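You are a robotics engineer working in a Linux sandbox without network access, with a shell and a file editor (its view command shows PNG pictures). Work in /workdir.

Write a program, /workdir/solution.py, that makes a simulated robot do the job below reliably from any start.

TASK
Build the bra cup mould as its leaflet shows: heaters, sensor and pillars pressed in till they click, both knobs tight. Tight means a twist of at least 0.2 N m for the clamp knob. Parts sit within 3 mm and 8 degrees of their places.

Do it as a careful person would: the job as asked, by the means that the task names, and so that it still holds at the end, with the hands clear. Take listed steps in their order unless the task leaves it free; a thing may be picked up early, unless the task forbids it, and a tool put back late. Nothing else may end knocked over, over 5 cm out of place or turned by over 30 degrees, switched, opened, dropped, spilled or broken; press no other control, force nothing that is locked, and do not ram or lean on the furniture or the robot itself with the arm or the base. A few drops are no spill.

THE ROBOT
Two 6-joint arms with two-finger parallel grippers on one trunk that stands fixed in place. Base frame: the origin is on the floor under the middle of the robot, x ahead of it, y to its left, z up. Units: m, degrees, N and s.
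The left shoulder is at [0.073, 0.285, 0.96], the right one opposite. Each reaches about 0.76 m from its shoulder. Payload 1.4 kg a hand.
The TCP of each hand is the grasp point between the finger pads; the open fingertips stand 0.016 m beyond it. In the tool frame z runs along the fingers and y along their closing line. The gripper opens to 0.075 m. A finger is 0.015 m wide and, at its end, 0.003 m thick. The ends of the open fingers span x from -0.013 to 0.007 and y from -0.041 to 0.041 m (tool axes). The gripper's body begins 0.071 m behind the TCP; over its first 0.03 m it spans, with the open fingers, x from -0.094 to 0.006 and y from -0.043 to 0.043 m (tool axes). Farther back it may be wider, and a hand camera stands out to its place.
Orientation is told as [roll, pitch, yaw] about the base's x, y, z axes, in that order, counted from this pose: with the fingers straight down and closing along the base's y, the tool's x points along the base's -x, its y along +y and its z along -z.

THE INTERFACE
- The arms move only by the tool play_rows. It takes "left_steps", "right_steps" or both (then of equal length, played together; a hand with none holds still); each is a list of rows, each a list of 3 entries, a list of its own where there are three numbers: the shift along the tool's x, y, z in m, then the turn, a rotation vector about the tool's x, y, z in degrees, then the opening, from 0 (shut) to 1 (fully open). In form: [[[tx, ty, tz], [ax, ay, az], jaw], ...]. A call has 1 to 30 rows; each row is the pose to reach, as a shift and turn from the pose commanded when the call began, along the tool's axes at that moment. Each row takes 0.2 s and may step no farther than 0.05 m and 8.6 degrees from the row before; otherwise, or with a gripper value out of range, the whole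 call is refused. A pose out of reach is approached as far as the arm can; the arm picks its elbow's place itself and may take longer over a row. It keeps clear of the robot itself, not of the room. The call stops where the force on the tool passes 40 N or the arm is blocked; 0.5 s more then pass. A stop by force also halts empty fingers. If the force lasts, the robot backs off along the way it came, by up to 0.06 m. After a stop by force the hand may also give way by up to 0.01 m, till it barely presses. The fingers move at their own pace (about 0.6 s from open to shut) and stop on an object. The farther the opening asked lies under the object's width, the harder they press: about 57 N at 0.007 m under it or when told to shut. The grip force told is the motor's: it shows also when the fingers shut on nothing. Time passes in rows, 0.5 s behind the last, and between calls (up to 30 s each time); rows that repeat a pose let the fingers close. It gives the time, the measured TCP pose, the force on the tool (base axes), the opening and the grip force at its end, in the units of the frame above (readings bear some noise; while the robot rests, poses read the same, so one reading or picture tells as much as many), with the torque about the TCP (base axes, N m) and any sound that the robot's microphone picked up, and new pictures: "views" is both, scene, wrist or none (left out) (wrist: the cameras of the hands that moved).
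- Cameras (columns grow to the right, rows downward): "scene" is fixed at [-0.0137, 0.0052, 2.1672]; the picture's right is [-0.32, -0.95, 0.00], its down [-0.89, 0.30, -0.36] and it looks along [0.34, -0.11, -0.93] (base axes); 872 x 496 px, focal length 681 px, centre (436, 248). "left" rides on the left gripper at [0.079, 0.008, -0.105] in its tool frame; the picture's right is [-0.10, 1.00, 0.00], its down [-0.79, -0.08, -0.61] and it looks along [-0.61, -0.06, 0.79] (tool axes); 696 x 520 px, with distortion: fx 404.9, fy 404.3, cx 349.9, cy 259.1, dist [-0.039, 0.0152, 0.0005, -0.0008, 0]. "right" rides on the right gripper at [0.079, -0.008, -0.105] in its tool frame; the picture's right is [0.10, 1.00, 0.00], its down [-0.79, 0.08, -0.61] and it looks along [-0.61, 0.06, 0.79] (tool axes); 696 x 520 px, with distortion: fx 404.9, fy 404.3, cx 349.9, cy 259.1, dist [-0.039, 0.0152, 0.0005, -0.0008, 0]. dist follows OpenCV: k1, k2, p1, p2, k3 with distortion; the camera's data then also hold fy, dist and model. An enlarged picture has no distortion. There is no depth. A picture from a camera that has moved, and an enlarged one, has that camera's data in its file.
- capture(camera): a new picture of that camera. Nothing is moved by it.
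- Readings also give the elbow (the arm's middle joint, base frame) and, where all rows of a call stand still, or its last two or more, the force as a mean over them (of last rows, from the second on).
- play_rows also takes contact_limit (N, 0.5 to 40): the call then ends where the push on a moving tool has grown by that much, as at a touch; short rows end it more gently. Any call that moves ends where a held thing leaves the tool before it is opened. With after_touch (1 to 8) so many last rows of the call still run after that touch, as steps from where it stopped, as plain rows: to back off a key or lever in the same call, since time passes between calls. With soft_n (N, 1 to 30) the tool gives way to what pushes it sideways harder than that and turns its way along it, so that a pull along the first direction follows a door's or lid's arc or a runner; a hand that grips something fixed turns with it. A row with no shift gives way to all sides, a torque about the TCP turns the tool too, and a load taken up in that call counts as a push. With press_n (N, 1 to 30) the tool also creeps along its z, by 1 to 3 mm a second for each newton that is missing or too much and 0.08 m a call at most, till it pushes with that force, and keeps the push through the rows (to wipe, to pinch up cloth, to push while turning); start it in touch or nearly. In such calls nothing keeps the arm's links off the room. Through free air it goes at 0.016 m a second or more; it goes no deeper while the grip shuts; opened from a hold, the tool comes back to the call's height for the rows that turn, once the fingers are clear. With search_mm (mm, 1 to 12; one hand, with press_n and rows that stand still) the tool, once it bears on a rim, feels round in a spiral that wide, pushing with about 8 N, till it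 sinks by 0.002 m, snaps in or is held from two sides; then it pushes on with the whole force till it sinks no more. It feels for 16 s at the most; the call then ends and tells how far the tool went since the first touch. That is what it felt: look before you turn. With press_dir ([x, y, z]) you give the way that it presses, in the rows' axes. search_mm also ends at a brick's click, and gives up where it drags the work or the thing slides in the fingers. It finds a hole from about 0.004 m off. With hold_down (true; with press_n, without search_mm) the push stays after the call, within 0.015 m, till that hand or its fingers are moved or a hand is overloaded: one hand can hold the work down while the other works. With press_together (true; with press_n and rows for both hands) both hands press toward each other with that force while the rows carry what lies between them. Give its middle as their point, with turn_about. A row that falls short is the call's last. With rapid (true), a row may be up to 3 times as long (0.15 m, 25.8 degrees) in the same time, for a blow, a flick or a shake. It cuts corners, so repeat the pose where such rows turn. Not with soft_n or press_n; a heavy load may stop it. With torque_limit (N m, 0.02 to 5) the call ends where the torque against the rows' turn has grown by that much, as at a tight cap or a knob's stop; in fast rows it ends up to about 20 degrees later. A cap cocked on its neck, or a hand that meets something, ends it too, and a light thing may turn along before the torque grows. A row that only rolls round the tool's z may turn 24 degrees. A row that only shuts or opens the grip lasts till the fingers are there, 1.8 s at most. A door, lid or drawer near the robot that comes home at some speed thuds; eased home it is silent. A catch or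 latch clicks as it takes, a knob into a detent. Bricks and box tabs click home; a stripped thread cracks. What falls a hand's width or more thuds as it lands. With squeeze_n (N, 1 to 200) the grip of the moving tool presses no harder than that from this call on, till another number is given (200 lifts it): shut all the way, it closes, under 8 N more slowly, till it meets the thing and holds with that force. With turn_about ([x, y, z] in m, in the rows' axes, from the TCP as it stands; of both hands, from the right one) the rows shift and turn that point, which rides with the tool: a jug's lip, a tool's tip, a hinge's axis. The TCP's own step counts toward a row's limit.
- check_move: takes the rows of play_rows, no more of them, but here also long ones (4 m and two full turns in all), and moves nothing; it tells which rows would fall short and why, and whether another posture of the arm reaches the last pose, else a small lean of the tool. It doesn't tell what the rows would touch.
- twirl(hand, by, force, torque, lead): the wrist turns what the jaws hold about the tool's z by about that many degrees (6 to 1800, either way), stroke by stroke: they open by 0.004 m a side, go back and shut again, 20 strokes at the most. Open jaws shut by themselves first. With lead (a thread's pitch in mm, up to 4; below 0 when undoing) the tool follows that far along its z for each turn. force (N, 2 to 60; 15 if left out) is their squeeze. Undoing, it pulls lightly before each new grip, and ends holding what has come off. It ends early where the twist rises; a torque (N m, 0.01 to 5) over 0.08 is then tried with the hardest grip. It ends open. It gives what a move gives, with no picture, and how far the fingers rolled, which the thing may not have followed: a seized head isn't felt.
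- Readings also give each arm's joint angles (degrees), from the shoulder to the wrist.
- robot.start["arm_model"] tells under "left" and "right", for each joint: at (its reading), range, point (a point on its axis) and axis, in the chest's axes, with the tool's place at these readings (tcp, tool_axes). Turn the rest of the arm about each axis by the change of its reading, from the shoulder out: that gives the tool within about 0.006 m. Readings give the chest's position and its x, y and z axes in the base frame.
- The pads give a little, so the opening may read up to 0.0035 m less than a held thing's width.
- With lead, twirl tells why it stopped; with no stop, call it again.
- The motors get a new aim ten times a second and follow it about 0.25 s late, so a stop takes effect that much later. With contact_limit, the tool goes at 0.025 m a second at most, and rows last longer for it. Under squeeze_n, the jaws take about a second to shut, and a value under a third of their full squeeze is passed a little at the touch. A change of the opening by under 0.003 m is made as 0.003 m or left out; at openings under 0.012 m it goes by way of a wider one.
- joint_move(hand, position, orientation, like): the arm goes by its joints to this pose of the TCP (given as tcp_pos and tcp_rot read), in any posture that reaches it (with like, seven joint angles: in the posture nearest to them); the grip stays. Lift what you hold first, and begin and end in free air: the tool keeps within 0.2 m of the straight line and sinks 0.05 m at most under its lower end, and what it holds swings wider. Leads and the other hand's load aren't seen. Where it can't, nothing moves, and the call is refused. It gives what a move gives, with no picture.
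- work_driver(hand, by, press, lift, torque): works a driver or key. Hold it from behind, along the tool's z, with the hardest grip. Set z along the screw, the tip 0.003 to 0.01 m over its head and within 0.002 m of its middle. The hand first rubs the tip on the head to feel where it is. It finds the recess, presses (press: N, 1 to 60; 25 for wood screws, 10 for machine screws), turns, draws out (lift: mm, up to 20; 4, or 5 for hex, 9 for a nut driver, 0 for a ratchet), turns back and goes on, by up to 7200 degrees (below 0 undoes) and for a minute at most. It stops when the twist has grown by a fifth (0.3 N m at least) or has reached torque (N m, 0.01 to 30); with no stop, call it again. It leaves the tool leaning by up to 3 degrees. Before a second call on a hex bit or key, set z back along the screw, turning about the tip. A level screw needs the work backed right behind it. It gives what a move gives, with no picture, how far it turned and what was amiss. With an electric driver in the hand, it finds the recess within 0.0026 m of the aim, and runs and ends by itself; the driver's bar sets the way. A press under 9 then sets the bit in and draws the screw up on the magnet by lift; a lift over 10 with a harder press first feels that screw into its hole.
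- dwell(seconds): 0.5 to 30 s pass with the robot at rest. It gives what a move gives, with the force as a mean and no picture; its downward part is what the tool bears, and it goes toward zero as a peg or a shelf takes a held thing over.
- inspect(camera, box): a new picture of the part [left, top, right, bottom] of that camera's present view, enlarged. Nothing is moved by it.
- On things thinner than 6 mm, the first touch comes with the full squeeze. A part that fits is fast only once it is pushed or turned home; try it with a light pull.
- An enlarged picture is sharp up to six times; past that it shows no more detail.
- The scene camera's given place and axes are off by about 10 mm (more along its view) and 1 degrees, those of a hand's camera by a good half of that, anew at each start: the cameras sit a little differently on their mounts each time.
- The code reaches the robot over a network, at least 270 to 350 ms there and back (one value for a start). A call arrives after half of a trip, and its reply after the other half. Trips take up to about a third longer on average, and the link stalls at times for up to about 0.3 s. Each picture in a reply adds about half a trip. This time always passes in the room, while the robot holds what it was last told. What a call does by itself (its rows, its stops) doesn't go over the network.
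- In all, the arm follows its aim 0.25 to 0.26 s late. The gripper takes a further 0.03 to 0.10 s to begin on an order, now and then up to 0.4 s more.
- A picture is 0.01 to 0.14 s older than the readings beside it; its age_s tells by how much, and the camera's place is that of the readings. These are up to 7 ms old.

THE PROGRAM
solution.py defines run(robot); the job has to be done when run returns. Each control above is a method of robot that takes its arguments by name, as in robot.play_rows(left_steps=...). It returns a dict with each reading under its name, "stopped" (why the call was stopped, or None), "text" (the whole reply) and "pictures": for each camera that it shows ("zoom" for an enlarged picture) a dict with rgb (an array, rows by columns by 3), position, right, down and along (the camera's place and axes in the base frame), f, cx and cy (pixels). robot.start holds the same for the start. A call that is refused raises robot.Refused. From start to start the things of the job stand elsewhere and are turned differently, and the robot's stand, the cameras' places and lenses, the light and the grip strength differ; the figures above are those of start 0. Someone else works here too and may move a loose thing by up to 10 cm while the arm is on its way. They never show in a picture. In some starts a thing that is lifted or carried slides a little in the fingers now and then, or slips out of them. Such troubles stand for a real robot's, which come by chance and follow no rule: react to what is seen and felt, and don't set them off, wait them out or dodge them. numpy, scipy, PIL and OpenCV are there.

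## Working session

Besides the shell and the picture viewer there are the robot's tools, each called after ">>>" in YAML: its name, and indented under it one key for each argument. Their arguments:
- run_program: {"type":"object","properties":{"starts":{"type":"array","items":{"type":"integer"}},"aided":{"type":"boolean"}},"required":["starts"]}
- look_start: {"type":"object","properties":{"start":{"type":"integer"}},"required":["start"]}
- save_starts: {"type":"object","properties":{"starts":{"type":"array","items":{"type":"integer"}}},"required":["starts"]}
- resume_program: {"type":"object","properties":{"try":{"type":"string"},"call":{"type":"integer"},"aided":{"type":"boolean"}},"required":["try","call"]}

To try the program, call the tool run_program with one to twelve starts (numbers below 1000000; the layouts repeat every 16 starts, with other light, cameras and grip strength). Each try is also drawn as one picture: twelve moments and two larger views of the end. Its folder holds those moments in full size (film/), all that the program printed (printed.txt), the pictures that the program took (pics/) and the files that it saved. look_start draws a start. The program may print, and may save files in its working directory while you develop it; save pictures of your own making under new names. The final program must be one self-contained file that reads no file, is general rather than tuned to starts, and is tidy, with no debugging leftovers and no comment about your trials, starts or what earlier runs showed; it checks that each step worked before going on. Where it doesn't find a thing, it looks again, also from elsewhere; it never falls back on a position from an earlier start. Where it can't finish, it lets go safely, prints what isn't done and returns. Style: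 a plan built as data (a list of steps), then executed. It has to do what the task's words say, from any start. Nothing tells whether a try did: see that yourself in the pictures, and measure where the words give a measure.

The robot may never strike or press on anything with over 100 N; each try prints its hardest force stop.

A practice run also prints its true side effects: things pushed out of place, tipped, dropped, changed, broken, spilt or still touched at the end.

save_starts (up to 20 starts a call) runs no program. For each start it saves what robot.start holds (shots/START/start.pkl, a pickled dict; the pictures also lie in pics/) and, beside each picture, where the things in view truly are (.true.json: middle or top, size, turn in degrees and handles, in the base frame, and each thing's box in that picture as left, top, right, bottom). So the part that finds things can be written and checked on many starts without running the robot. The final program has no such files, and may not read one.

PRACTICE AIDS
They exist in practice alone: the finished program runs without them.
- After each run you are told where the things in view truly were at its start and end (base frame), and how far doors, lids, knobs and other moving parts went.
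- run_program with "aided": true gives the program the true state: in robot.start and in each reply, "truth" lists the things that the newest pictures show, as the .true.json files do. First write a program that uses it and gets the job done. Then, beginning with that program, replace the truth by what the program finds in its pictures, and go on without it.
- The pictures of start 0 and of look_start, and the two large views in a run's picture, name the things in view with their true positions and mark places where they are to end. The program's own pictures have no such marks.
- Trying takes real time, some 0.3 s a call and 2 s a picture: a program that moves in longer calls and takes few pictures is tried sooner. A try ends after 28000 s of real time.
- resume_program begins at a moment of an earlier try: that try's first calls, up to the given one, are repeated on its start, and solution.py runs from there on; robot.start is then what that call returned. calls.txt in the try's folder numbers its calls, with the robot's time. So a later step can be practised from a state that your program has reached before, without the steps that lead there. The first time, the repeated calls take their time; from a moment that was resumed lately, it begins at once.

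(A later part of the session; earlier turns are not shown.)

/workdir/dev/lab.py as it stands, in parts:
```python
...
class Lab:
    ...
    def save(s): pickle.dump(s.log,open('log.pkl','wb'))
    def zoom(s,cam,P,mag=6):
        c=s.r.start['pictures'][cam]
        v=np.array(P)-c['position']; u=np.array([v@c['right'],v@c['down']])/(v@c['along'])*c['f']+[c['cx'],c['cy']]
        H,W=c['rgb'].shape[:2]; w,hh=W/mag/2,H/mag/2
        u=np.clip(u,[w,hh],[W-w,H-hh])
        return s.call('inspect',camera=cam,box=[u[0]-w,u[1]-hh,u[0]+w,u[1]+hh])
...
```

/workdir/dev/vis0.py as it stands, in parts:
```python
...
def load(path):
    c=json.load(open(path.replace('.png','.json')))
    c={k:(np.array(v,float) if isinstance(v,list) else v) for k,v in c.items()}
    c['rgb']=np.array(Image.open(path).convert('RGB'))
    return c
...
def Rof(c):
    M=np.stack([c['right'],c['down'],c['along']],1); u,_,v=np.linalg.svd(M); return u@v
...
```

```bash
cd /workdir; cat dev/kin.py dev/lab.py dev/dry.py dev/vis0.py dev/calib.py dev/mont.py
```

```text
import numpy as np
from scipy.spatial.transform import Rotation as Ro
R0=np.diag([-1.,1,-1])
BASE={'left':np.array([0.06,0.3,0.96]),'right':np.array([0.06,-0.3,0.96])}
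L0,L1,L2,L3,L4,LX,BEND=0.02,0.264,0.2522,0.074,0.1663,0.044,np.radians(13.76)
LO=np.radians([-148,-88,2,-88,2,-118.]); HI=np.radians([173,118,175,88,178,118.])
def rx(a): c,s=np.cos(a),np.sin(a); return np.array([[1,0,0],[0,c,-s],[0,s,c]])
def ry(a): c,s=np.cos(a),np.sin(a); return np.array([[c,0,s],[0,1,0],[-s,0,c]])
def rz(a): c,s=np.cos(a),np.sin(a); return np.array([[c,-s,0],[s,c,0],[0,0,1]])
def fk(h,q):
    sg=1 if h=='right' else -1
    A=rz(sg*q[0]); p=BASE[h]+A@[L0,0,0]
    p=p+A@ry(q[1])@[0,0,L1]
    p=p+A@ry(q[1]+q[2]-BEND)@[0,0,L2]
    B=A@ry(q[1]+q[2]+q[3])
    p=p+B@[0,0,L3]
    R=B@rx(sg*(q[4]-np.pi/2))@rz(sg*q[5])
    return p+R@[LX,0,L4],R
def ik(h,p,R):
    sg=1 if h=='right' else -1
    W=p-R@[LX,0,L4]-BASE[h]
    az=np.arctan2(W[1],W[0]); r=np.hypot(W[0],W[1])-L0
    M=rz(-az)@R
    z=M[:,2]
    pitch=np.arctan2(z[0],z[2])%(2*np.pi)
    yaw=-np.arcsin(np.clip(z[1],-1,1))
    N=rx(-yaw)@ry(-pitch)@M
    roll=np.arctan2(N[1,0],N[0,0])
    a=r-L3*np.sin(pitch); b=W[2]-L3*np.cos(pitch)
    d=np.hypot(a,b)
    c=(d*d-L1*L1-L2*L2)/(2*L1*L2)
    if abs(c)>1: return None
    e=np.arccos(c)
    q2=np.arctan2(a,b)-np.arctan2(L2*np.sin(e),L1+L2*np.cos(e))
    q3=e+BEND
    return np.array([sg*az,q2,q3,pitch-q2-q3,np.pi/2+sg*yaw,sg*roll])
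def ok(q,m=0): return q is not None and np.all(q>LO+m) and np.all(q<HI-m)
def q6(j): j=np.radians(j); return j[[0,1,3,4,5,6]]
def pose(r,h): return np.array(r[h+'_tcp_pos']),Ro.from_euler('xyz',r[h+'_tcp_rot'],degrees=True).as_matrix()@R0
import numpy as np, pickle, os, time
from kin import *
np.set_printoptions(precision=4,suppress=True,linewidth=200)
def tool(az,tilt,spin=0):
    return rz(np.radians(az))@ry(-np.radians(tilt))@R0@rz(np.radians(spin))
class Lab:
    def __init__(s,robot):
        s.r=robot; s.last=robot.start; s.log=[]; s.jaw={'left':1,'right':1}
        s.cmd={h:pose(robot.start,h) for h in ('left','right')}
        s.state=dict(robot.start)
    def call(s,name,**k):
        r=getattr(s.r,name)(**k)
        s.state.update({a:b for a,b in r.items() if a!='pictures'})
        s.log.append((name,k,{a:(b if a!='pictures' else {c:{x:y for x,y in p.items() if x!='rgb'} for c,p in b.items()}) for a,b in r.items()}))
        return r
    def pose(s,h): return pose(s.state,h)
    def go(s,h,p,R=None,jaw=None,step=0.04,astep=7,hold=0,frm=None,**k):
        p0,Ra=frm if frm is not None else s.pose(h)
        if R is None: R=Ra
        if jaw is not None: s.jaw[h]=jaw
        d=Ra.T@(np.array(p)-p0); w=np.degrees(Ro.from_matrix(Ra.T@R).as_rotvec())
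        n=int(max(1,np.ceil(np.linalg.norm(d)/step),np.ceil(np.linalg.norm(w)/astep)))
        if n+hold>30:
            s.go(h,(p0+p)/2,Ra@Ro.from_rotvec(np.radians(w/2)).as_matrix(),step=step,astep=astep,frm=frm)
            return s.go(h,p,R,step=step,astep=astep,hold=hold,**k)
        rows=[[list(d*i/n),list(w*i/n),s.jaw[h]] for i in range(1,n+1)]
        rows+=[rows[-1]]*hold
        r=s.call('play_rows',**{h+'_steps':rows},**k)
        pp,RR=s.pose(h)
        print(h,'t%.1f'%r['time'],'err',(pp-p)*1000,np.degrees(Ro.from_matrix(RR@R.T).as_rotvec()).round(1),'F',r[h+'_wrist_force'],'w',r[h+'_width'],r['stopped'])
        return r
    def save(s): pickle.dump(s.log,open('log.pkl','wb'))
    def zoom(s,cam,P,mag=6):
        c=s.r.start['pictures'][cam]
        v=np.array(P)-c['position']; u=np.array([v@c['right'],v@c['down']])/(v@c['along'])*c['f']+[c['cx'],c['cy']]
        H,W=c['rgb'].shape[:2]; w,hh=W/mag/2,H/mag/2
        u=np.clip(u,[w,hh],[W-w,H-hh])
        return s.call('inspect',camera=cam,box=[u[0]-w,u[1]-hh,u[0]+w,u[1]+hh])
    def cgo(s,h,p,R=None,**k):
        """move the tracked command"""
        p0,Ra=s.cmd[h]
        if R is None: R=Ra
        r=s.go(h,p,R,frm=(p0,Ra),**k); s.cmd[h]=(np.array(p,float),R)
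        s.log[-1][2]['cmd']=(h,np.array(p,float),R)
        return r
def jac(h,q):
    p,R=fk(h,q); J=np.zeros((6,6))
    for i in range(6):
        d=q.copy(); d[i]+=1e-6; p1,R1=fk(h,d)
        J[:3,i]=(p1-p)/1e-6; J[3:,i]=Ro.from_matrix(R1@R.T).as_rotvec()/1e-6
    return J
def euler(R): return list(Ro.from_matrix(R@R0).as_euler('xyz',degrees=True))
def sync(s,h):
    p,R=s.pose(h)
    s.call('joint_move',hand=h,position=list(p),orientation=euler(R))
    s.cmd[h]=(p,R)
def qpath(s,h,qs,jaw=None,hold=0,**k):
    """play joint-space command points"""
    if jaw is not None: s.jaw[h]=jaw
    qs=list(qs)+[qs[-1]]*hold
    while qs:
        part,qs=qs[:30],qs[30:]
        p0,Ra=s.cmd[h]; rows=[]
        for q in part:
            p,R=fk(h,q); rows.append([list(Ra.T@(p-p0)),list(np.degrees(Ro.from_matrix(Ra.T@R).as_rotvec())),s.jaw[h]])
        r=s.call('play_rows',**{h+'_steps':rows},**(k if not qs else {}))
        s.cmd[h]=(p,R); s.log[-1][2]['cmd']=(h,p,R)
    return r
def qgo(s,h,q,step=0.04,astep=7.5,**k):
    q0=ik(h,*s.cmd[h]); n=1
    while True:
        qs=[q0+(q-q0)*i/n for i in range(n+1)]; P=[fk(h,x) for x in qs]
        if all(np.linalg.norm(a[0]-b[0])<step and np.degrees(Ro.from_matrix(a[1].T@b[1]).magnitude())<astep for a,b in zip(P,P[1:])): break
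        n+=1
    return s.qpath(h,qs[1:],**k)
Lab.sync=sync; Lab.qpath=qpath; Lab.qgo=qgo
CAM={'left':(np.array([0.0793,0.008,-0.1042]),np.array([-0.6093,-0.0596,0.7907])),'right':(np.array([0.0791,-0.0078,-0.1052]),np.array([-0.6092,0.0596,0.7908]))}
def lowest(h,q):
    p,R=fk(h,q)
    pts=np.array([[0.007,0.04,0.016],[0.007,-0.04,0.016],[-0.013,0.04,0.016],[-0.013,-0.04,0.016],[-0.094,0.06,-0.071],[-0.094,-0.06,-0.071],[0.1,0,-0.105],[0.09,0,-0.13]])
    return p+pts@R.T
def watchdog(seconds):
    import threading,sys,signal
    def bark():
        time.sleep(seconds); print('WATCHDOG',flush=True); os.kill(os.getpid(),signal.SIGINT); time.sleep(10); os._exit(3)
    threading.Thread(target=bark,daemon=True).start()
class Fake:
    """kinematic stand-in for dry runs"""
    class Refused(Exception): pass
    def __init__(s,n):
        s.start=pickle.load(open(f'/workdir/shots/{n%16}/start.pkl','rb')); s.st=dict(s.start); s.n=0
    def _set(s,h,p,R):
        q=ik(h,p,R); assert ok(q),('out of reach',h,p)
        s.st[h+'_tcp_pos']=list(p); s.st[h+'_tcp_rot']=euler(R); s.st[h+'_joint angles']=list(np.insert(np.degrees(q),2,0))
    def play_rows(s,left_steps=None,right_steps=None,**k):
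        s.n+=1
        for h,rows in (('left',left_steps),('right',right_steps)):
            if not rows: continue
            assert len(rows)<=30
            p,R=pose(s.st,h); a=(np.zeros(3),Ro.identity())
            for d,w,j in rows:
                b=(np.array(d),Ro.from_rotvec(w,degrees=True))
                assert np.linalg.norm(a[0]-b[0])<=0.05 and np.degrees((a[1].inv()*b[1]).magnitude())<=8.6; a=b
                s._set(h,p+R@b[0],R@b[1].as_matrix())
        return dict(s.st)
    def joint_move(s,hand,position,orientation,**k):
        s._set(hand,np.array(position),Ro.from_euler('xyz',orientation,degrees=True).as_matrix()@R0); return dict(s.st)
    def __getattr__(s,name): return lambda **k: dict(s.st)
import sys,os; sys.path[:0]=['/workdir','/workdir/dev']
import lab,solution
os.chdir('/workdir/tmp'); f=lab.Fake(int(sys.argv[1])); solution.run(f); print('dry ok, calls',f.n)
import numpy as np, cv2, json
from PIL import Image
def load(path):
    c=json.load(open(path.replace('.png','.json')))
    c={k:(np.array(v,float) if isinstance(v,list) else v) for k,v in c.items()}
    c['rgb']=np.array(Image.open(path).convert('RGB'))
    return c
def Kof(c): return np.array([[c['f'],0,c['cx']],[0,c.get('fy',c['f']),c['cy']],[0,0,1.]]), np.array(c.get('dist',np.zeros(5)),float)
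def Rof(c):
    M=np.stack([c['right'],c['down'],c['along']],1); u,_,v=np.linalg.svd(M); return u@v
def rays(c,uv):
    K,D=Kof(c); n=cv2.undistortPoints(np.array(uv,float).reshape(-1,1,2)+0.5,K,D).reshape(-1,2)
    return np.c_[n,np.ones(len(n))]@Rof(c).T
def onz(c,uv,z):
    d=rays(c,uv); return c['position']+d*((z-c['position'][2])/d[:,2:])
def proj(c,P):
    K,D=Kof(c); X=(np.array(P,float).reshape(-1,3)-c['position'])@Rof(c)
    return cv2.projectPoints(X,np.zeros(3),np.zeros(3),K,D)[0].reshape(-1,2)-0.5
def dark_blobs(rgb):
    g=cv2.GaussianBlur(rgb.astype(np.float32).mean(2),(0,0),0.7)
    bg=cv2.morphologyEx(g,cv2.MORPH_CLOSE,cv2.getStructuringElement(cv2.MORPH_ELLIPSE,(81,81)))
    bg=cv2.medianBlur(g.astype(np.uint8),101).astype(np.float32)
    m=(g<0.6*bg).astype(np.uint8)
    out=[]
    for c in cv2.findContours(m,cv2.RETR_LIST,cv2.CHAIN_APPROX_NONE)[0]:
        if len(c)<12: continue
        e=cv2.fitEllipse(c); a=cv2.contourArea(c)
        if abs(a/(np.pi/4*e[1][0]*e[1][1]+1e-9)-1)<0.04 and min(e[1])>0.25*max(e[1]): out.append((e[0][0],e[0][1],e[1][0]+1,e[1][1]+1,c[:,0]))
    return out
import sys; sys.path.insert(0,'/workdir/dev')
from lab import *
from vis0 import *
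import glob, itertools
from scipy.optimize import least_squares
def holes(g=(62,122,66,64,64,-30)):
    H=[(a*g[0],b*g[1],12) for a in(-1,1) for b in(-1,1)]+[(a*g[2],b*g[3],10) for a in(-1,1) for b in(-1,1)]+[(0,g[4],30),(0,-g[4],30),(g[5],0,6)]
    return np.array(H)/1000
H=holes(); ZT=0.761
def sub(c,b):
    g=cv2.GaussianBlur(c['rgb'].astype(np.float32).mean(2),(0,0),0.6)
    e=cv2.fitEllipse(b[4]); t=np.linspace(0,2*np.pi,24,endpoint=False); a=np.radians(e[2]); M=np.array([[np.cos(a),-np.sin(a)],[np.sin(a),np.cos(a)]])
    P=np.c_[np.cos(t)*e[1][0]/2,np.sin(t)*e[1][1]/2]@M.T+e[0]; N=np.c_[np.cos(t)/e[1][0],np.sin(t)/e[1][1]]@M.T; N/=np.linalg.norm(N,axis=1)[:,None]
    s=np.arange(-2.5,3.51,0.25); X=(P[:,None]+N[:,None]*s[None,:,None]).astype(np.float32)
    v=cv2.remap(g,X[...,0],X[...,1],cv2.INTER_CUBIC); d=np.maximum(np.diff(v,axis=1),0)**3
    o=(d*((s[1:]+s[:-1])/2)).sum(1)/(d.sum(1)+1e-6)
    return P+N*o[:,None]
def match(c,C0,tol=0.006):
    B=dark_blobs(c['rgb']); P=[];D=[];K=[]
    for b in B:
        q=onz(c,b[4],ZT)[:,:2]; (x,y),(a,bb),_=cv2.fitEllipse((q*1000).astype(np.float32))
        if 4<a<40 and bb<1.5*a: P.append(complex(x,y)/1000); D.append((a+bb)/2000); K.append(b)
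    P=np.array(P); D=np.array(D); M=H[:,0]+1j*H[:,1]; best=(0,)
    for i,j in itertools.combinations(range(len(P)),2):
        for a,b in itertools.permutations(range(11),2):
            s=(P[i]-P[j])/(M[a]-M[b]); t=P[i]-s*M[a]
            if abs(s-1)>0.2 or abs(t-C0)>0.05: continue
            d=np.abs(P[:,None]-(s*M+t))+(np.abs(np.log(D[:,None]/H[:,2]))>0.35)
            k=d.argmin(1); e=d.min(1); sc=np.maximum(0,1-(e/0.012)**2).sum()
            if sc>best[0]: best=(sc,[(n,k[n]) for n in range(len(P)) if e[n]<0.01])
    return [(sub(c,K[n]),k) for n,k in best[1]] if best[0] else []
def resid(c,x,M,Hh=H,dr=0):
    Rw=Ro.from_rotvec(x[3:]).as_matrix(); out=[]
    for pts,k in M:
        d=rays(c,pts)@Rw.T; o=c['position']+x[:3]; t=(ZT-o[2])/d[:,2]; q=o+d*t[:,None]
        out.append((np.hypot(q[:,0]-Hh[k,0],q[:,1]-Hh[k,1])-Hh[k,2]/2)/t*c['f']-dr)
    return np.concatenate(out)
if __name__=='__main__':
  for run in sys.argv[1:]:
    log=pickle.load(open(run+'/log.pkl','rb')); rs=[r for n,k,r in log if r.get('pictures')]
    fs=[f for f in sorted(glob.glob(run+'/pics/*.png')) if '/000_' not in f]; assert len(fs)==len(rs)
    out=[]
    for f,r in zip(fs,rs):
        c=load(f); M=match(c,0.435-0.08j)
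        if len(M)<5: continue
        s=least_squares(lambda x:resid(c,x,M),[-0.435,0.08,0,0,0,0],loss='soft_l1',f_scale=0.3,x_scale=[1,1,1,4,4,4])
        del c['rgb']
        out.append(dict(f=f,r=r,c=c,M=M,x=s.x,rms=np.median(np.abs(s.fun))))
    print(run,len(out),np.round([o['rms'] for o in out],2))
    pickle.dump(out,open(run+'/pnp.pkl','wb'))
import sys
from PIL import Image, ImageDraw
def mont(fs,out,cols=3,scale=1.0):
    ims=[Image.open(f).convert('RGB') for f in fs]
    W=int(max(i.width for i in ims)*scale); H=int(max(i.height for i in ims)*scale)
    rows=(len(ims)+cols-1)//cols
    M=Image.new('RGB',(W*cols,H*rows))
    for i,im in enumerate(ims):
        im=im.resize((int(im.width*scale),int(im.height*scale)),Image.LANCZOS)
        ImageDraw.Draw(im).text((3,3),fs[i].split('/')[-1],fill=(255,255,0))
        M.paste(im,((i%cols)*W,(i//cols)*H))
    M.save(out)
if __name__=='__main__':
    mont(sys.argv[3:],'/workdir/tmp/m.png',int(sys.argv[1]),float(sys.argv[2]))
```

```bash
cd /workdir; cat solution.py; cat tmp/fit.py tmp/fit2.py; ls runs/009_start0 runs/009_start0/pics runs/002_start0/pics
```

```text
import sys,os
sys.path.insert(0,'/workdir/dev')
from lab import *
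def tiles(c,res=0.0009):
    X,Y=np.meshgrid(np.arange(0.2,0.82,0.02),np.arange(-0.74,0.62,0.02)); P=np.c_[X.ravel(),Y.ravel(),np.full(X.size,0.75)]-c['position']
    d=P@c['along']; u=np.c_[P@c['right'],P@c['down']]/d[:,None]*c['f']+[c['cx'],c['cy']]
    k=(u>0).all(1)&(u<[872,496]).all(1); u=u[k]; mag=np.clip(np.median(d)/c['f']/res,1.5,6); S=np.array([872,496])/mag
    out=[]; lo,hi=u.min(0),u.max(0); n=np.ceil((hi-lo-0.15*S)/(0.85*S)).astype(int)
    for y in np.linspace(lo[1],hi[1]-S[1],n[1]):
        row=u[(u[:,1]>=y)&(u[:,1]<=y+S[1])]; a,b=row[:,0].min(),row[:,0].max(); m=int(max(1,np.ceil((b-a-0.1*S[0])/(0.9*S[0]))))
        for x in np.linspace(a,b-S[0],m):
            x=np.clip(x,0,872-S[0]); out.append([x,y,x+S[0],y+S[1]])
    return out
def run(robot):
    watchdog(400)
    L=Lab(robot)
    L.sync('left'); L.sync('right')
    for h,sg in (('left',1),('right',-1)):
        a=np.radians(115*sg)
        q=ik(h,BASE[h]+[0.24*np.cos(a),0.24*np.sin(a),0.03],tool(115*sg,0))
        q0=ik(h,*L.cmd[h]); q1=q.copy(); q1[0]=q0[0]
        L.qgo(h,q1); L.qgo(h,q)
    L.call('capture',camera='scene')
    for b in tiles(robot.start['pictures']['scene']): L.call('inspect',camera='scene',box=[float(v) for v in b])
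    L.save()
import sys; sys.path.insert(0,'/workdir/dev')
from calib import *
np.set_printoptions(precision=2,suppress=True,linewidth=220)
def frames(h,q):
    sg=1 if h=='right' else -1
    A=rz(sg*q[0]); p0=BASE[h]; p1=p0+A@[L0,0,0]
    p2=p1+A@ry(q[1])@[0,0,L1]; p3=p2+A@ry(q[1]+q[2]-BEND)@[0,0,L2]
    B=A@ry(q[1]+q[2]+q[3]); p4=p3+B@[0,0,L3]
    R=B@rx(sg*(q[4]-np.pi/2))@rz(sg*q[5])
    ax=[np.array([0,0,sg]),A[:,1],A[:,1],A[:,1],sg*B[:,0],sg*R[:,2]]
    return [p0,p1,p2,p3,p4,p4],ax,R
def grav(h,q):
    P,ax,R=frames(h,q)
    ms=[(1.24,(P[1]+P[2])/2,1),(0.85,P[2]*0.45+P[3]*0.55,2),(0.46,P[3]*0.2+P[4]*0.8,3),(0.35,P[4],4),(0.55,P[4]+R@[0.005,0,0.085],5)]
    return np.array([sum(np.cross(c-P[j],[0,0,-9.81*m])@ax[j] for m,c,k in ms if k>=j) for j in range(6)])
def data(run,h):
    D=[o for o in pickle.load(open(run+'/pnp.pkl','rb')) if h in o['f'].split('/')[-1]]
    for o in D:
        o['q']=q6(o['r'][h+'_joint angles']); o['g']=grav(h,o['q'])
        o['pt']=o['c']['position']+o['x'][:3]; o['Rt']=Ro.from_rotvec(o['x'][3:]).as_matrix()@Rof(o['c'])
        o['qc']=ik(h,*o['r']['cmd'][1:])
    return D
if __name__=='__main__':
  for run in ['runs/008_start13','runs/008_start29','runs/008_start45']:
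    for h in ('right','left'):
        D=data(run,h)
        # nominal mount from joints
        T=np.array([np.r_[fk(h,o['q'])[1].T@(o['c']['position']-fk(h,o['q'])[0]),Ro.from_matrix(fk(h,o['q'])[1].T@Rof(o['c'])).as_rotvec()] for o in D])
        tm=T[:,:3].mean(0); Rm=Ro.from_rotvec(T[:,3:]).mean().as_matrix()
        if run.endswith('13'): print('mount',tm*1000,Rm.round(5).tolist(),'sd',T[:,:3].std(0)*1000,np.degrees(T[:,3:].std(0)))
        for o in D:
            R=Rof(o['c'])@Rm.T; o['q']=ik(h,o['c']['position']-R@tm,R)
        def model(x,o,use):
            q=o['q']+x[10:16]*('off' in use)+x[16:22]*o['g']*('cmp' in use)+x[22:28]*np.tanh(o['g']/0.05)*('bl' in use)+x[28:34]*np.tanh((o['qc']-o['q'])/0.003)*('dir' in use)
            p,R=fk(h,q); pc=p+R@(tm+x[4:7]); Rc=R@Ro.from_rotvec(x[7:10]).as_matrix()@Rm
            Z=rz(-x[3]); return Z@(pc-[0.435,-0.08,0]-x[:3]),Z@Rc
        for use in ([],['off'],['off','cmp'],['off','cmp','bl'],['off','cmp','bl','dir']):
            def res(x):
                out=[]
                for o in D:
                    p,R=model(x,o,use); e=Ro.from_matrix(R@o['Rt'].T).as_rotvec()
                    look=o['Rt'][:,2]*0.2
                    out+=list((p-o['pt']+np.cross(e,look))*1000)+list(np.degrees(e)*2)
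                return np.r_[out,x[4:]*10]
            s=least_squares(res,np.zeros(34),loss='soft_l1')
            r=s.fun[:len(D)*6].reshape(-1,6)
            print(run[-2:],h,use,'rms mm',r[:,:3].std(0),'deg',r[:,3:].std(0)/2)
            if len(use) in (2,4): print('    plate',s.x[:3]*1000,'%.2f'%np.degrees(s.x[3]),'mount',s.x[4:7]*1000,np.degrees(s.x[7:10]),'off',np.degrees(s.x[10:16]),'cmp',np.degrees(s.x[16:22]),'bl',np.degrees(s.x[22:28]),'dir',np.degrees(s.x[28:34]))
import sys; sys.path[:0]=['/workdir/dev','/workdir/tmp']
from fit import *
KP=np.array([80,80,80,10,10,10.])
for h in ('right','left'):
    DD=[]
    for i,run in enumerate(['runs/008_start13','runs/008_start29','runs/008_start45']):
        for o in data(run,h): o['i']=i; DD.append(o)
    T=np.array([np.r_[fk(h,o['q'])[1].T@(o['c']['position']-fk(h,o['q'])[0]),Ro.from_matrix(fk(h,o['q'])[1].T@Rof(o['c'])).as_rotvec()] for o in DD])
    tm=T[:,:3].mean(0); Rm=Ro.from_rotvec(T[:,3:]).mean().as_matrix(); print(tm*1000,Rm.round(5).tolist())
    for o in DD:
        R=Rof(o['c'])@Rm.T; o['qcam']=ik(h,o['c']['position']-R@tm,R); o['qj']=o['q']; o['qt']=ik(h,*pose(o['r'],h))
    print('cam-joint',np.degrees(np.std([o['qcam']-o['qj'] for o in DD],0)),'tcp-joint',np.degrees(np.std([o['qt']-o['qj'] for o in DD],0)),'cam-tcp',np.degrees(np.std([o['qt']-o['qcam'] for o in DD],0)))
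    d=np.degrees(np.array([o['qc']-o['qj'] for o in DD])); print('lag abs median',np.median(np.abs(d),0),'mean',d.mean(0))
    for src,mode in (('qcam','tau'),('qj','tau'),('qt','tau'),('qcam','sep'),('qcam','tilt')):
        def model(x,o):
            q=o[src]; e=KP*(o['qc']-q); tau=e-o['g']
            if mode=='sep': q=q+x[4:10]-x[10:16]*(-o['g'])-x[16:22]*np.tanh(e/KP/0.003)
            else: q=q+x[4:10]-x[10:16]*tau-x[16:22]*np.tanh(tau/np.array([.2,.2,.2,.04,.04,.04]))
            m=x[24+6*o['i']:30+6*o['i']]
            p,R=fk(h,q); pc=p+R@(tm+m[:3]); Rc=R@Ro.from_rotvec(m[3:]).as_matrix()@Rm
            Z=Ro.from_rotvec([x[22]*(mode=='tilt'),x[23]*(mode=='tilt'),-x[3]]).as_matrix(); return Z@(pc-[0.435,-0.08,0.76]-x[:3])+[0,0,0.76],Z@Rc
        def res(x):
            out=[]
            for o in DD:
                p,R=model(x,o); e=Ro.from_matrix(R@o['Rt'].T).as_rotvec()
                out+=list((p-o['pt']+np.cross(e,o['Rt'][:,2]*0.2))*1000)+list(np.degrees(e)*2)
            return np.r_[out,x[4:]*10,x[17:19]*1000]
        s=least_squares(res,np.zeros(42),loss='soft_l1',max_nfev=12); r=s.fun[:len(DD)*6].reshape(-1,6)
        print(h,src,mode,'rms',r[:,:3].std(0),r[:,3:].std(0)/2,'plate',s.x[:3]*1000,'%.2f'%np.degrees(s.x[3]),'\n   off',np.degrees(s.x[4:10]),'c',np.degrees(s.x[10:16]),'b',np.degrees(s.x[16:22]),'tilt',np.degrees(s.x[22:24]))
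runs/002_start0/pics:
000_left.json
000_left.png
000_right.json
000_right.png
000_scene.json
000_scene.png
001_zoom.json
001_zoom.png
002_zoom.json
002_zoom.png
003_zoom.json
003_zoom.png
004_zoom.json
004_zoom.png
005_zoom.json
005_zoom.png
006_zoom.json
006_zoom.png
007_zoom.json
007_zoom.png
008_zoom.json
008_zoom.png
009_zoom.json
009_zoom.png

runs/009_start0:
calls.txt
film
film.png
log.pkl
pics
printed.txt
solution.py

runs/009_start0/pics:
000_left.json
000_left.png
000_right.json
000_right.png
000_scene.json
000_scene.png
009_scene.json
009_scene.png
010_zoom.json
010_zoom.png
011_zoom.json
011_zoom.png
012_zoom.json
012_zoom.png
013_zoom.json
013_zoom.png
014_zoom.json
014_zoom.png
015_zoom.json
015_zoom.png
```

View /workdir/start0/pics/000_scene.png

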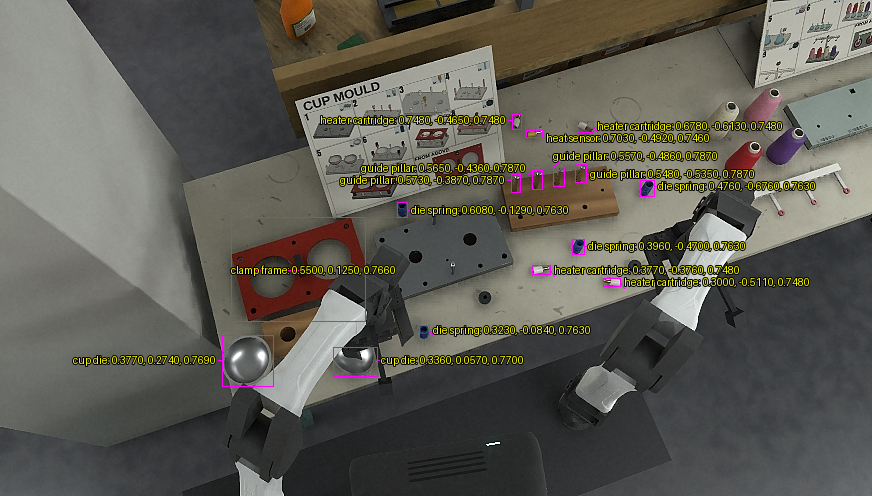

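```bash
cd /workdir; python3 dev/mont.py 2 1.0 runs/002_start0/pics/00[1-4]_zoom.png; cp tmp/m.png tmp/m0.png; python3 dev/mont.py 2 1.0 runs/002_start0/pics/00[5-9]_zoom.png; cp tmp/m.png tmp/m1.png; python3 dev/mont.py 2 1.0 runs/009_start0/pics/01*_zoom.png
```

```text
(no output)
```

View /workdir/tmp/m0.png

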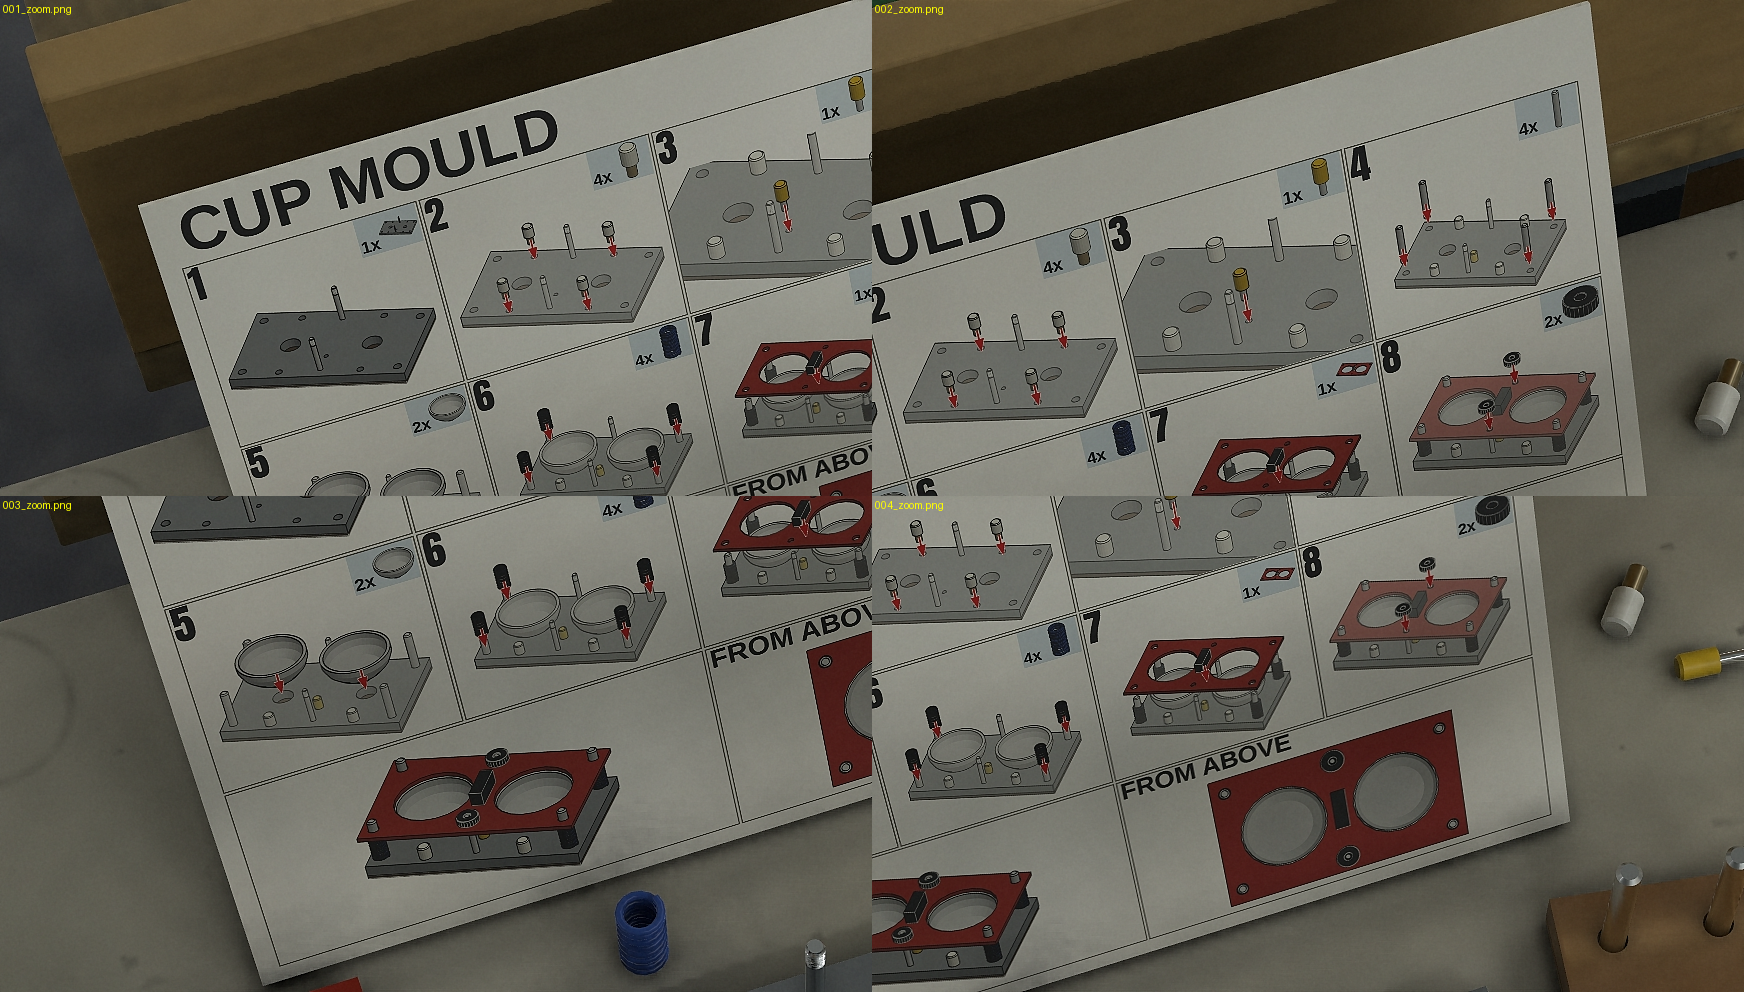

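View /workdir/tmp/m1.png

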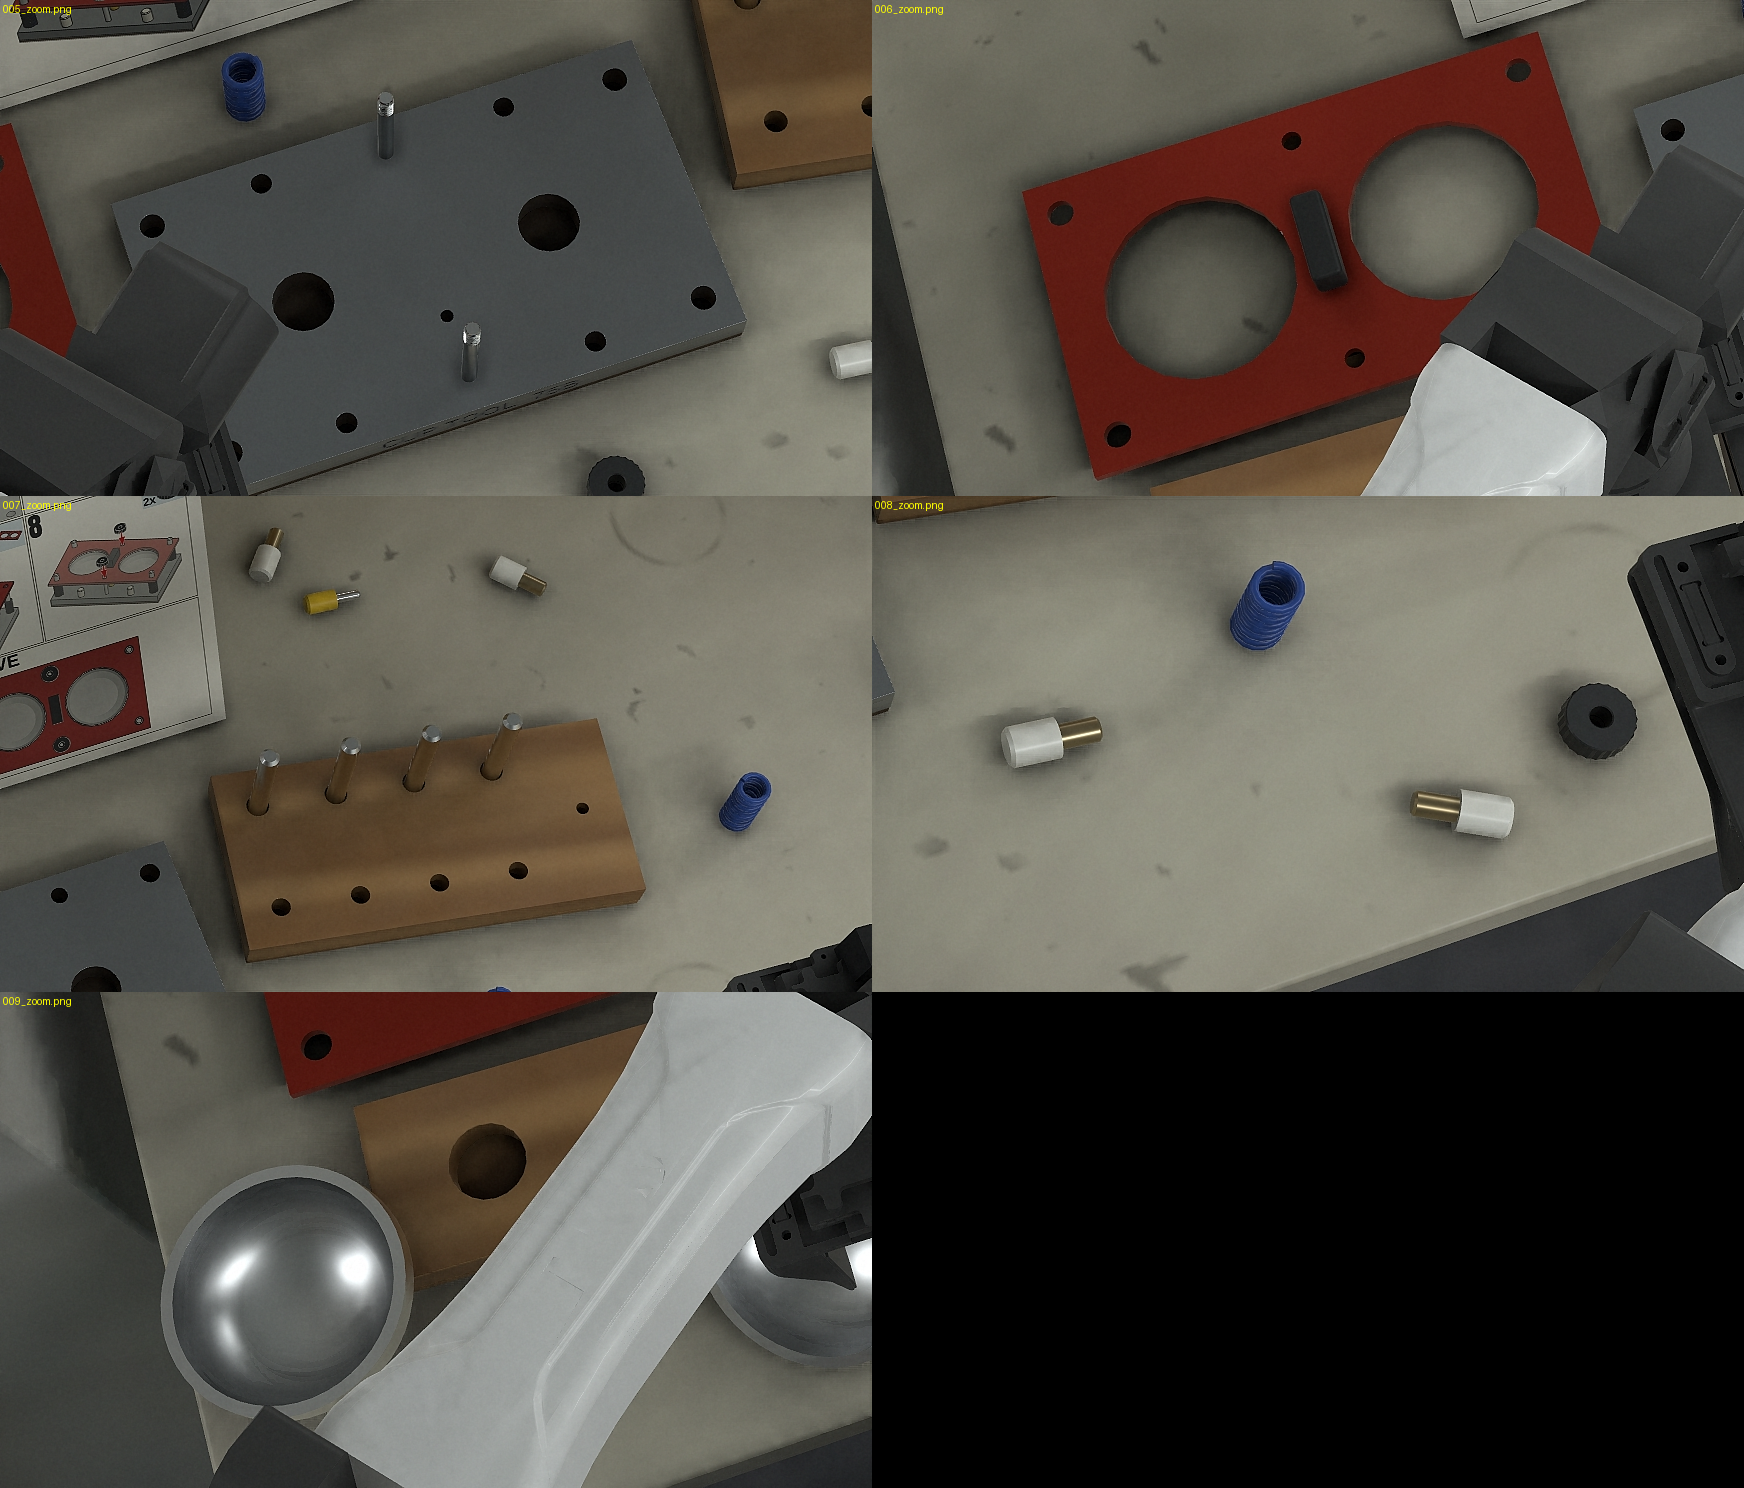

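View /workdir/tmp/m.png

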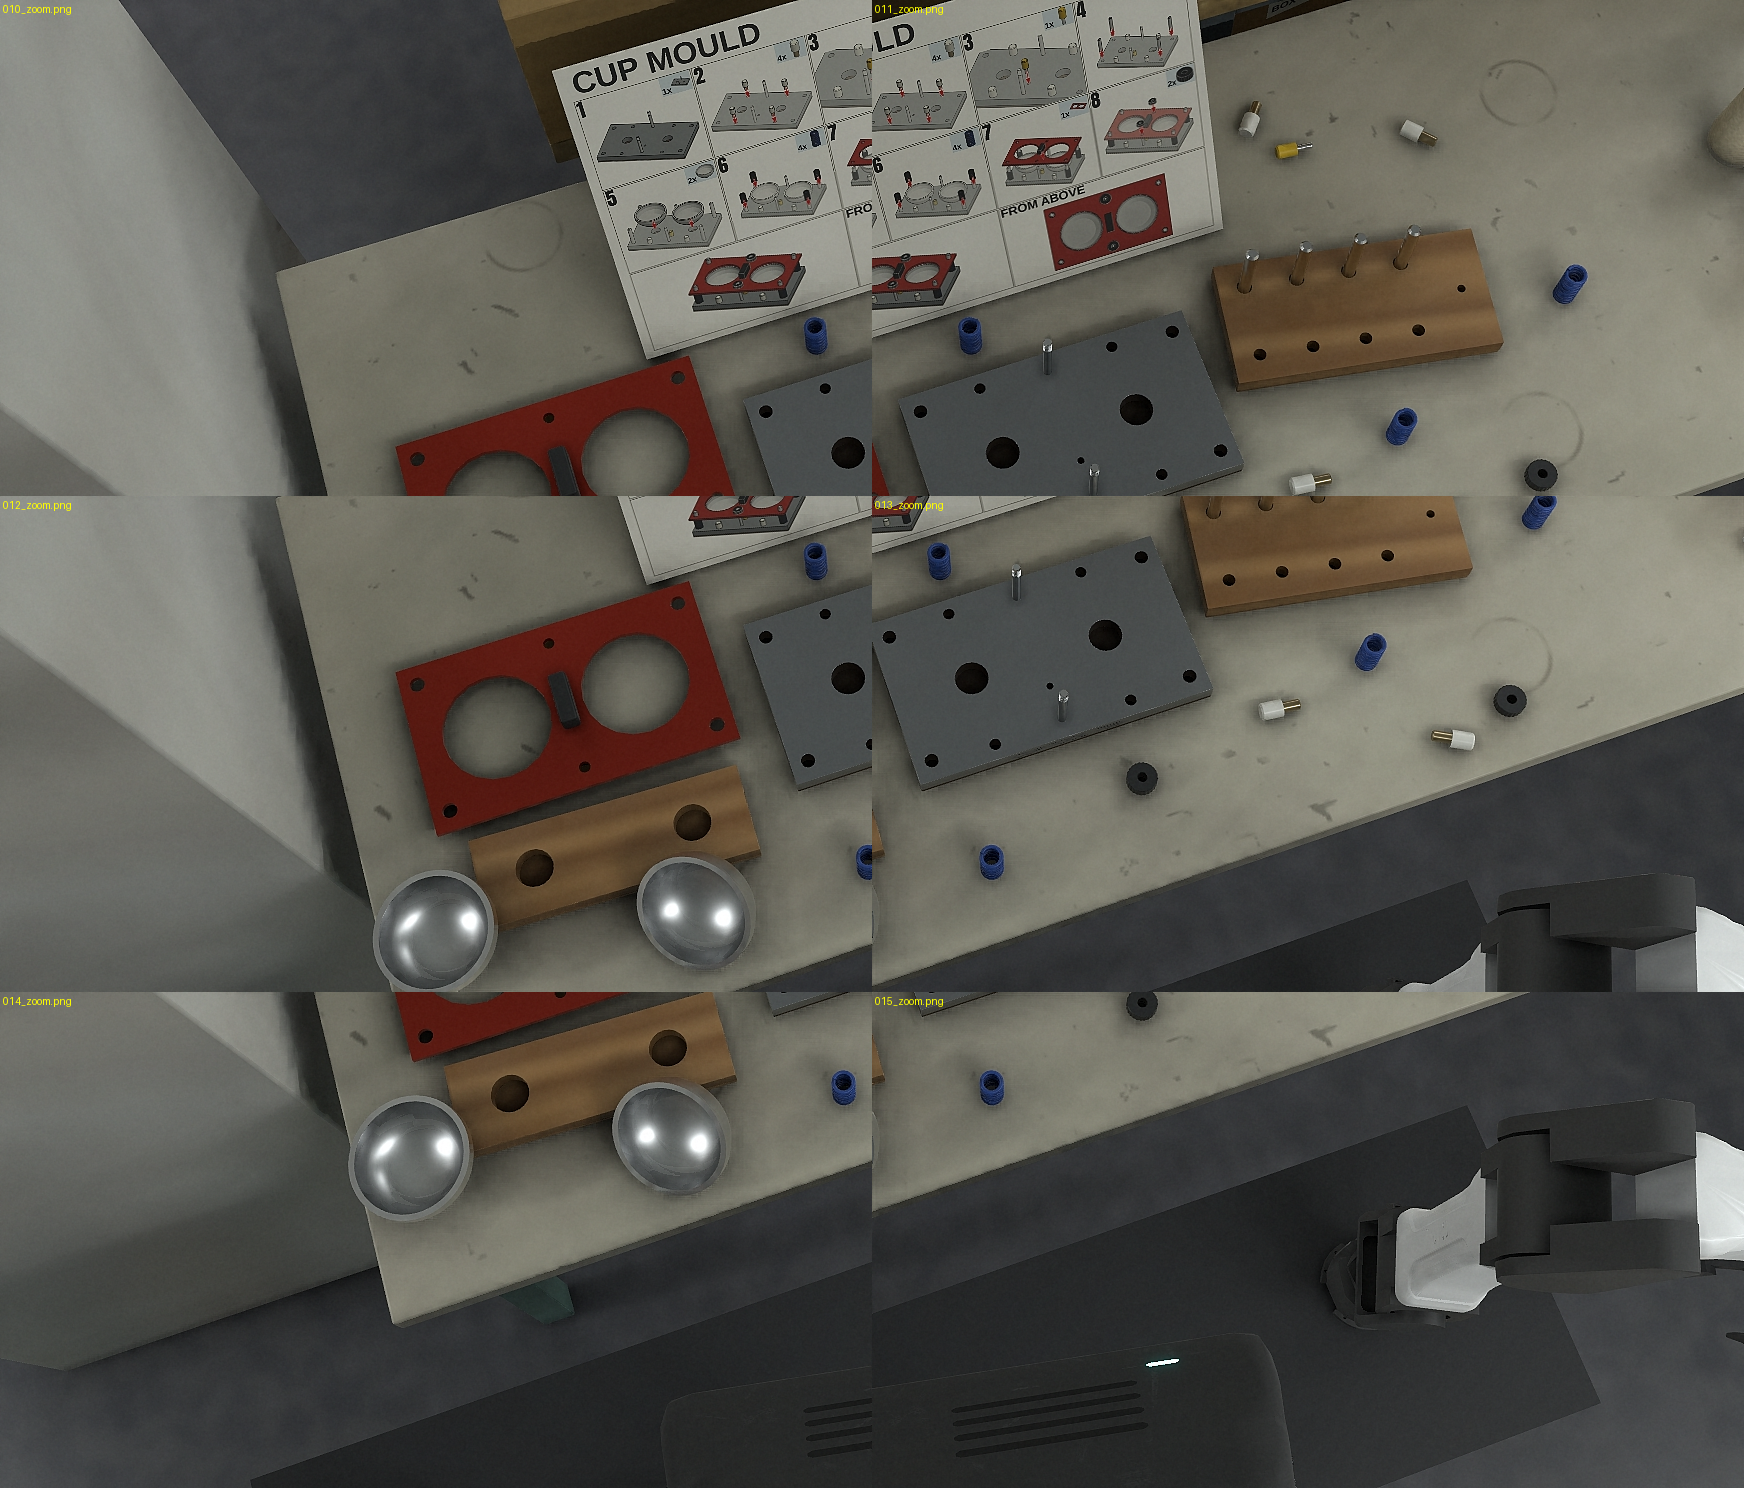

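```bash
cd /workdir; cat > tmp/ortho.py <<'EOF'
import sys; sys.path.insert(0,'/workdir/dev')
from vis0 import *
import glob
res=0.0016
xs=np.arange(0.9,0.15,-res); ys=np.arange(0.62,-0.76,-res)
X,Y=np.meshgrid(xs,ys,indexing='ij'); P=np.c_[X.ravel(),Y.ravel(),np.full(X.size,0.75)]
for s in range(16):
    d=glob.glob(f'runs/0[01][09]_start{s}')[0]
    out=np.zeros(X.shape+(3,),np.uint8)
    for f in sorted(glob.glob(d+'/pics/0[01][1-9]_scene.png'))+sorted(glob.glob(d+'/pics/*zoom.png')):
        c=load(f); v=(P-c['position'])@Rof(c); u=(v[:,:2]/v[:,2:]*c['f']+[c['cx'],c['cy']]-0.5).astype(np.float32).reshape(X.shape+(2,))
        im=cv2.remap(cv2.GaussianBlur(c['rgb'],(0,0),0.6),u[...,0],u[...,1],cv2.INTER_LINEAR); m=(u[...,0]>0)&(u[...,0]<871)&(u[...,1]>0)&(u[...,1]<495)
        out[m]=im[m]
    px=lambda x,y:(int((0.62-y)/res),int((0.9-x)/res))
    for y in (-.3,.3):
        for r,col in ((.485,(0,255,0)),(.61,(255,255,0)),(.69,(255,0,0))): cv2.circle(out,px(.06,y),int(r/res),col,1)
    cv2.putText(out,str(s),(5,25),0,0.9,(255,255,255),2)
    Image.fromarray(out).save(f'tmp/o{s}.png')
EOF
python3 tmp/ortho.py; python3 dev/mont.py 2 1.0 tmp/o{0,1,2,3,4,5,6,7}.png; cp tmp/m.png tmp/m0.png;  python3 dev/mont.py 2 1.0 tmp/o{8,9,10,11,12,13,14,15}.png
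```

```text
(no output)
```

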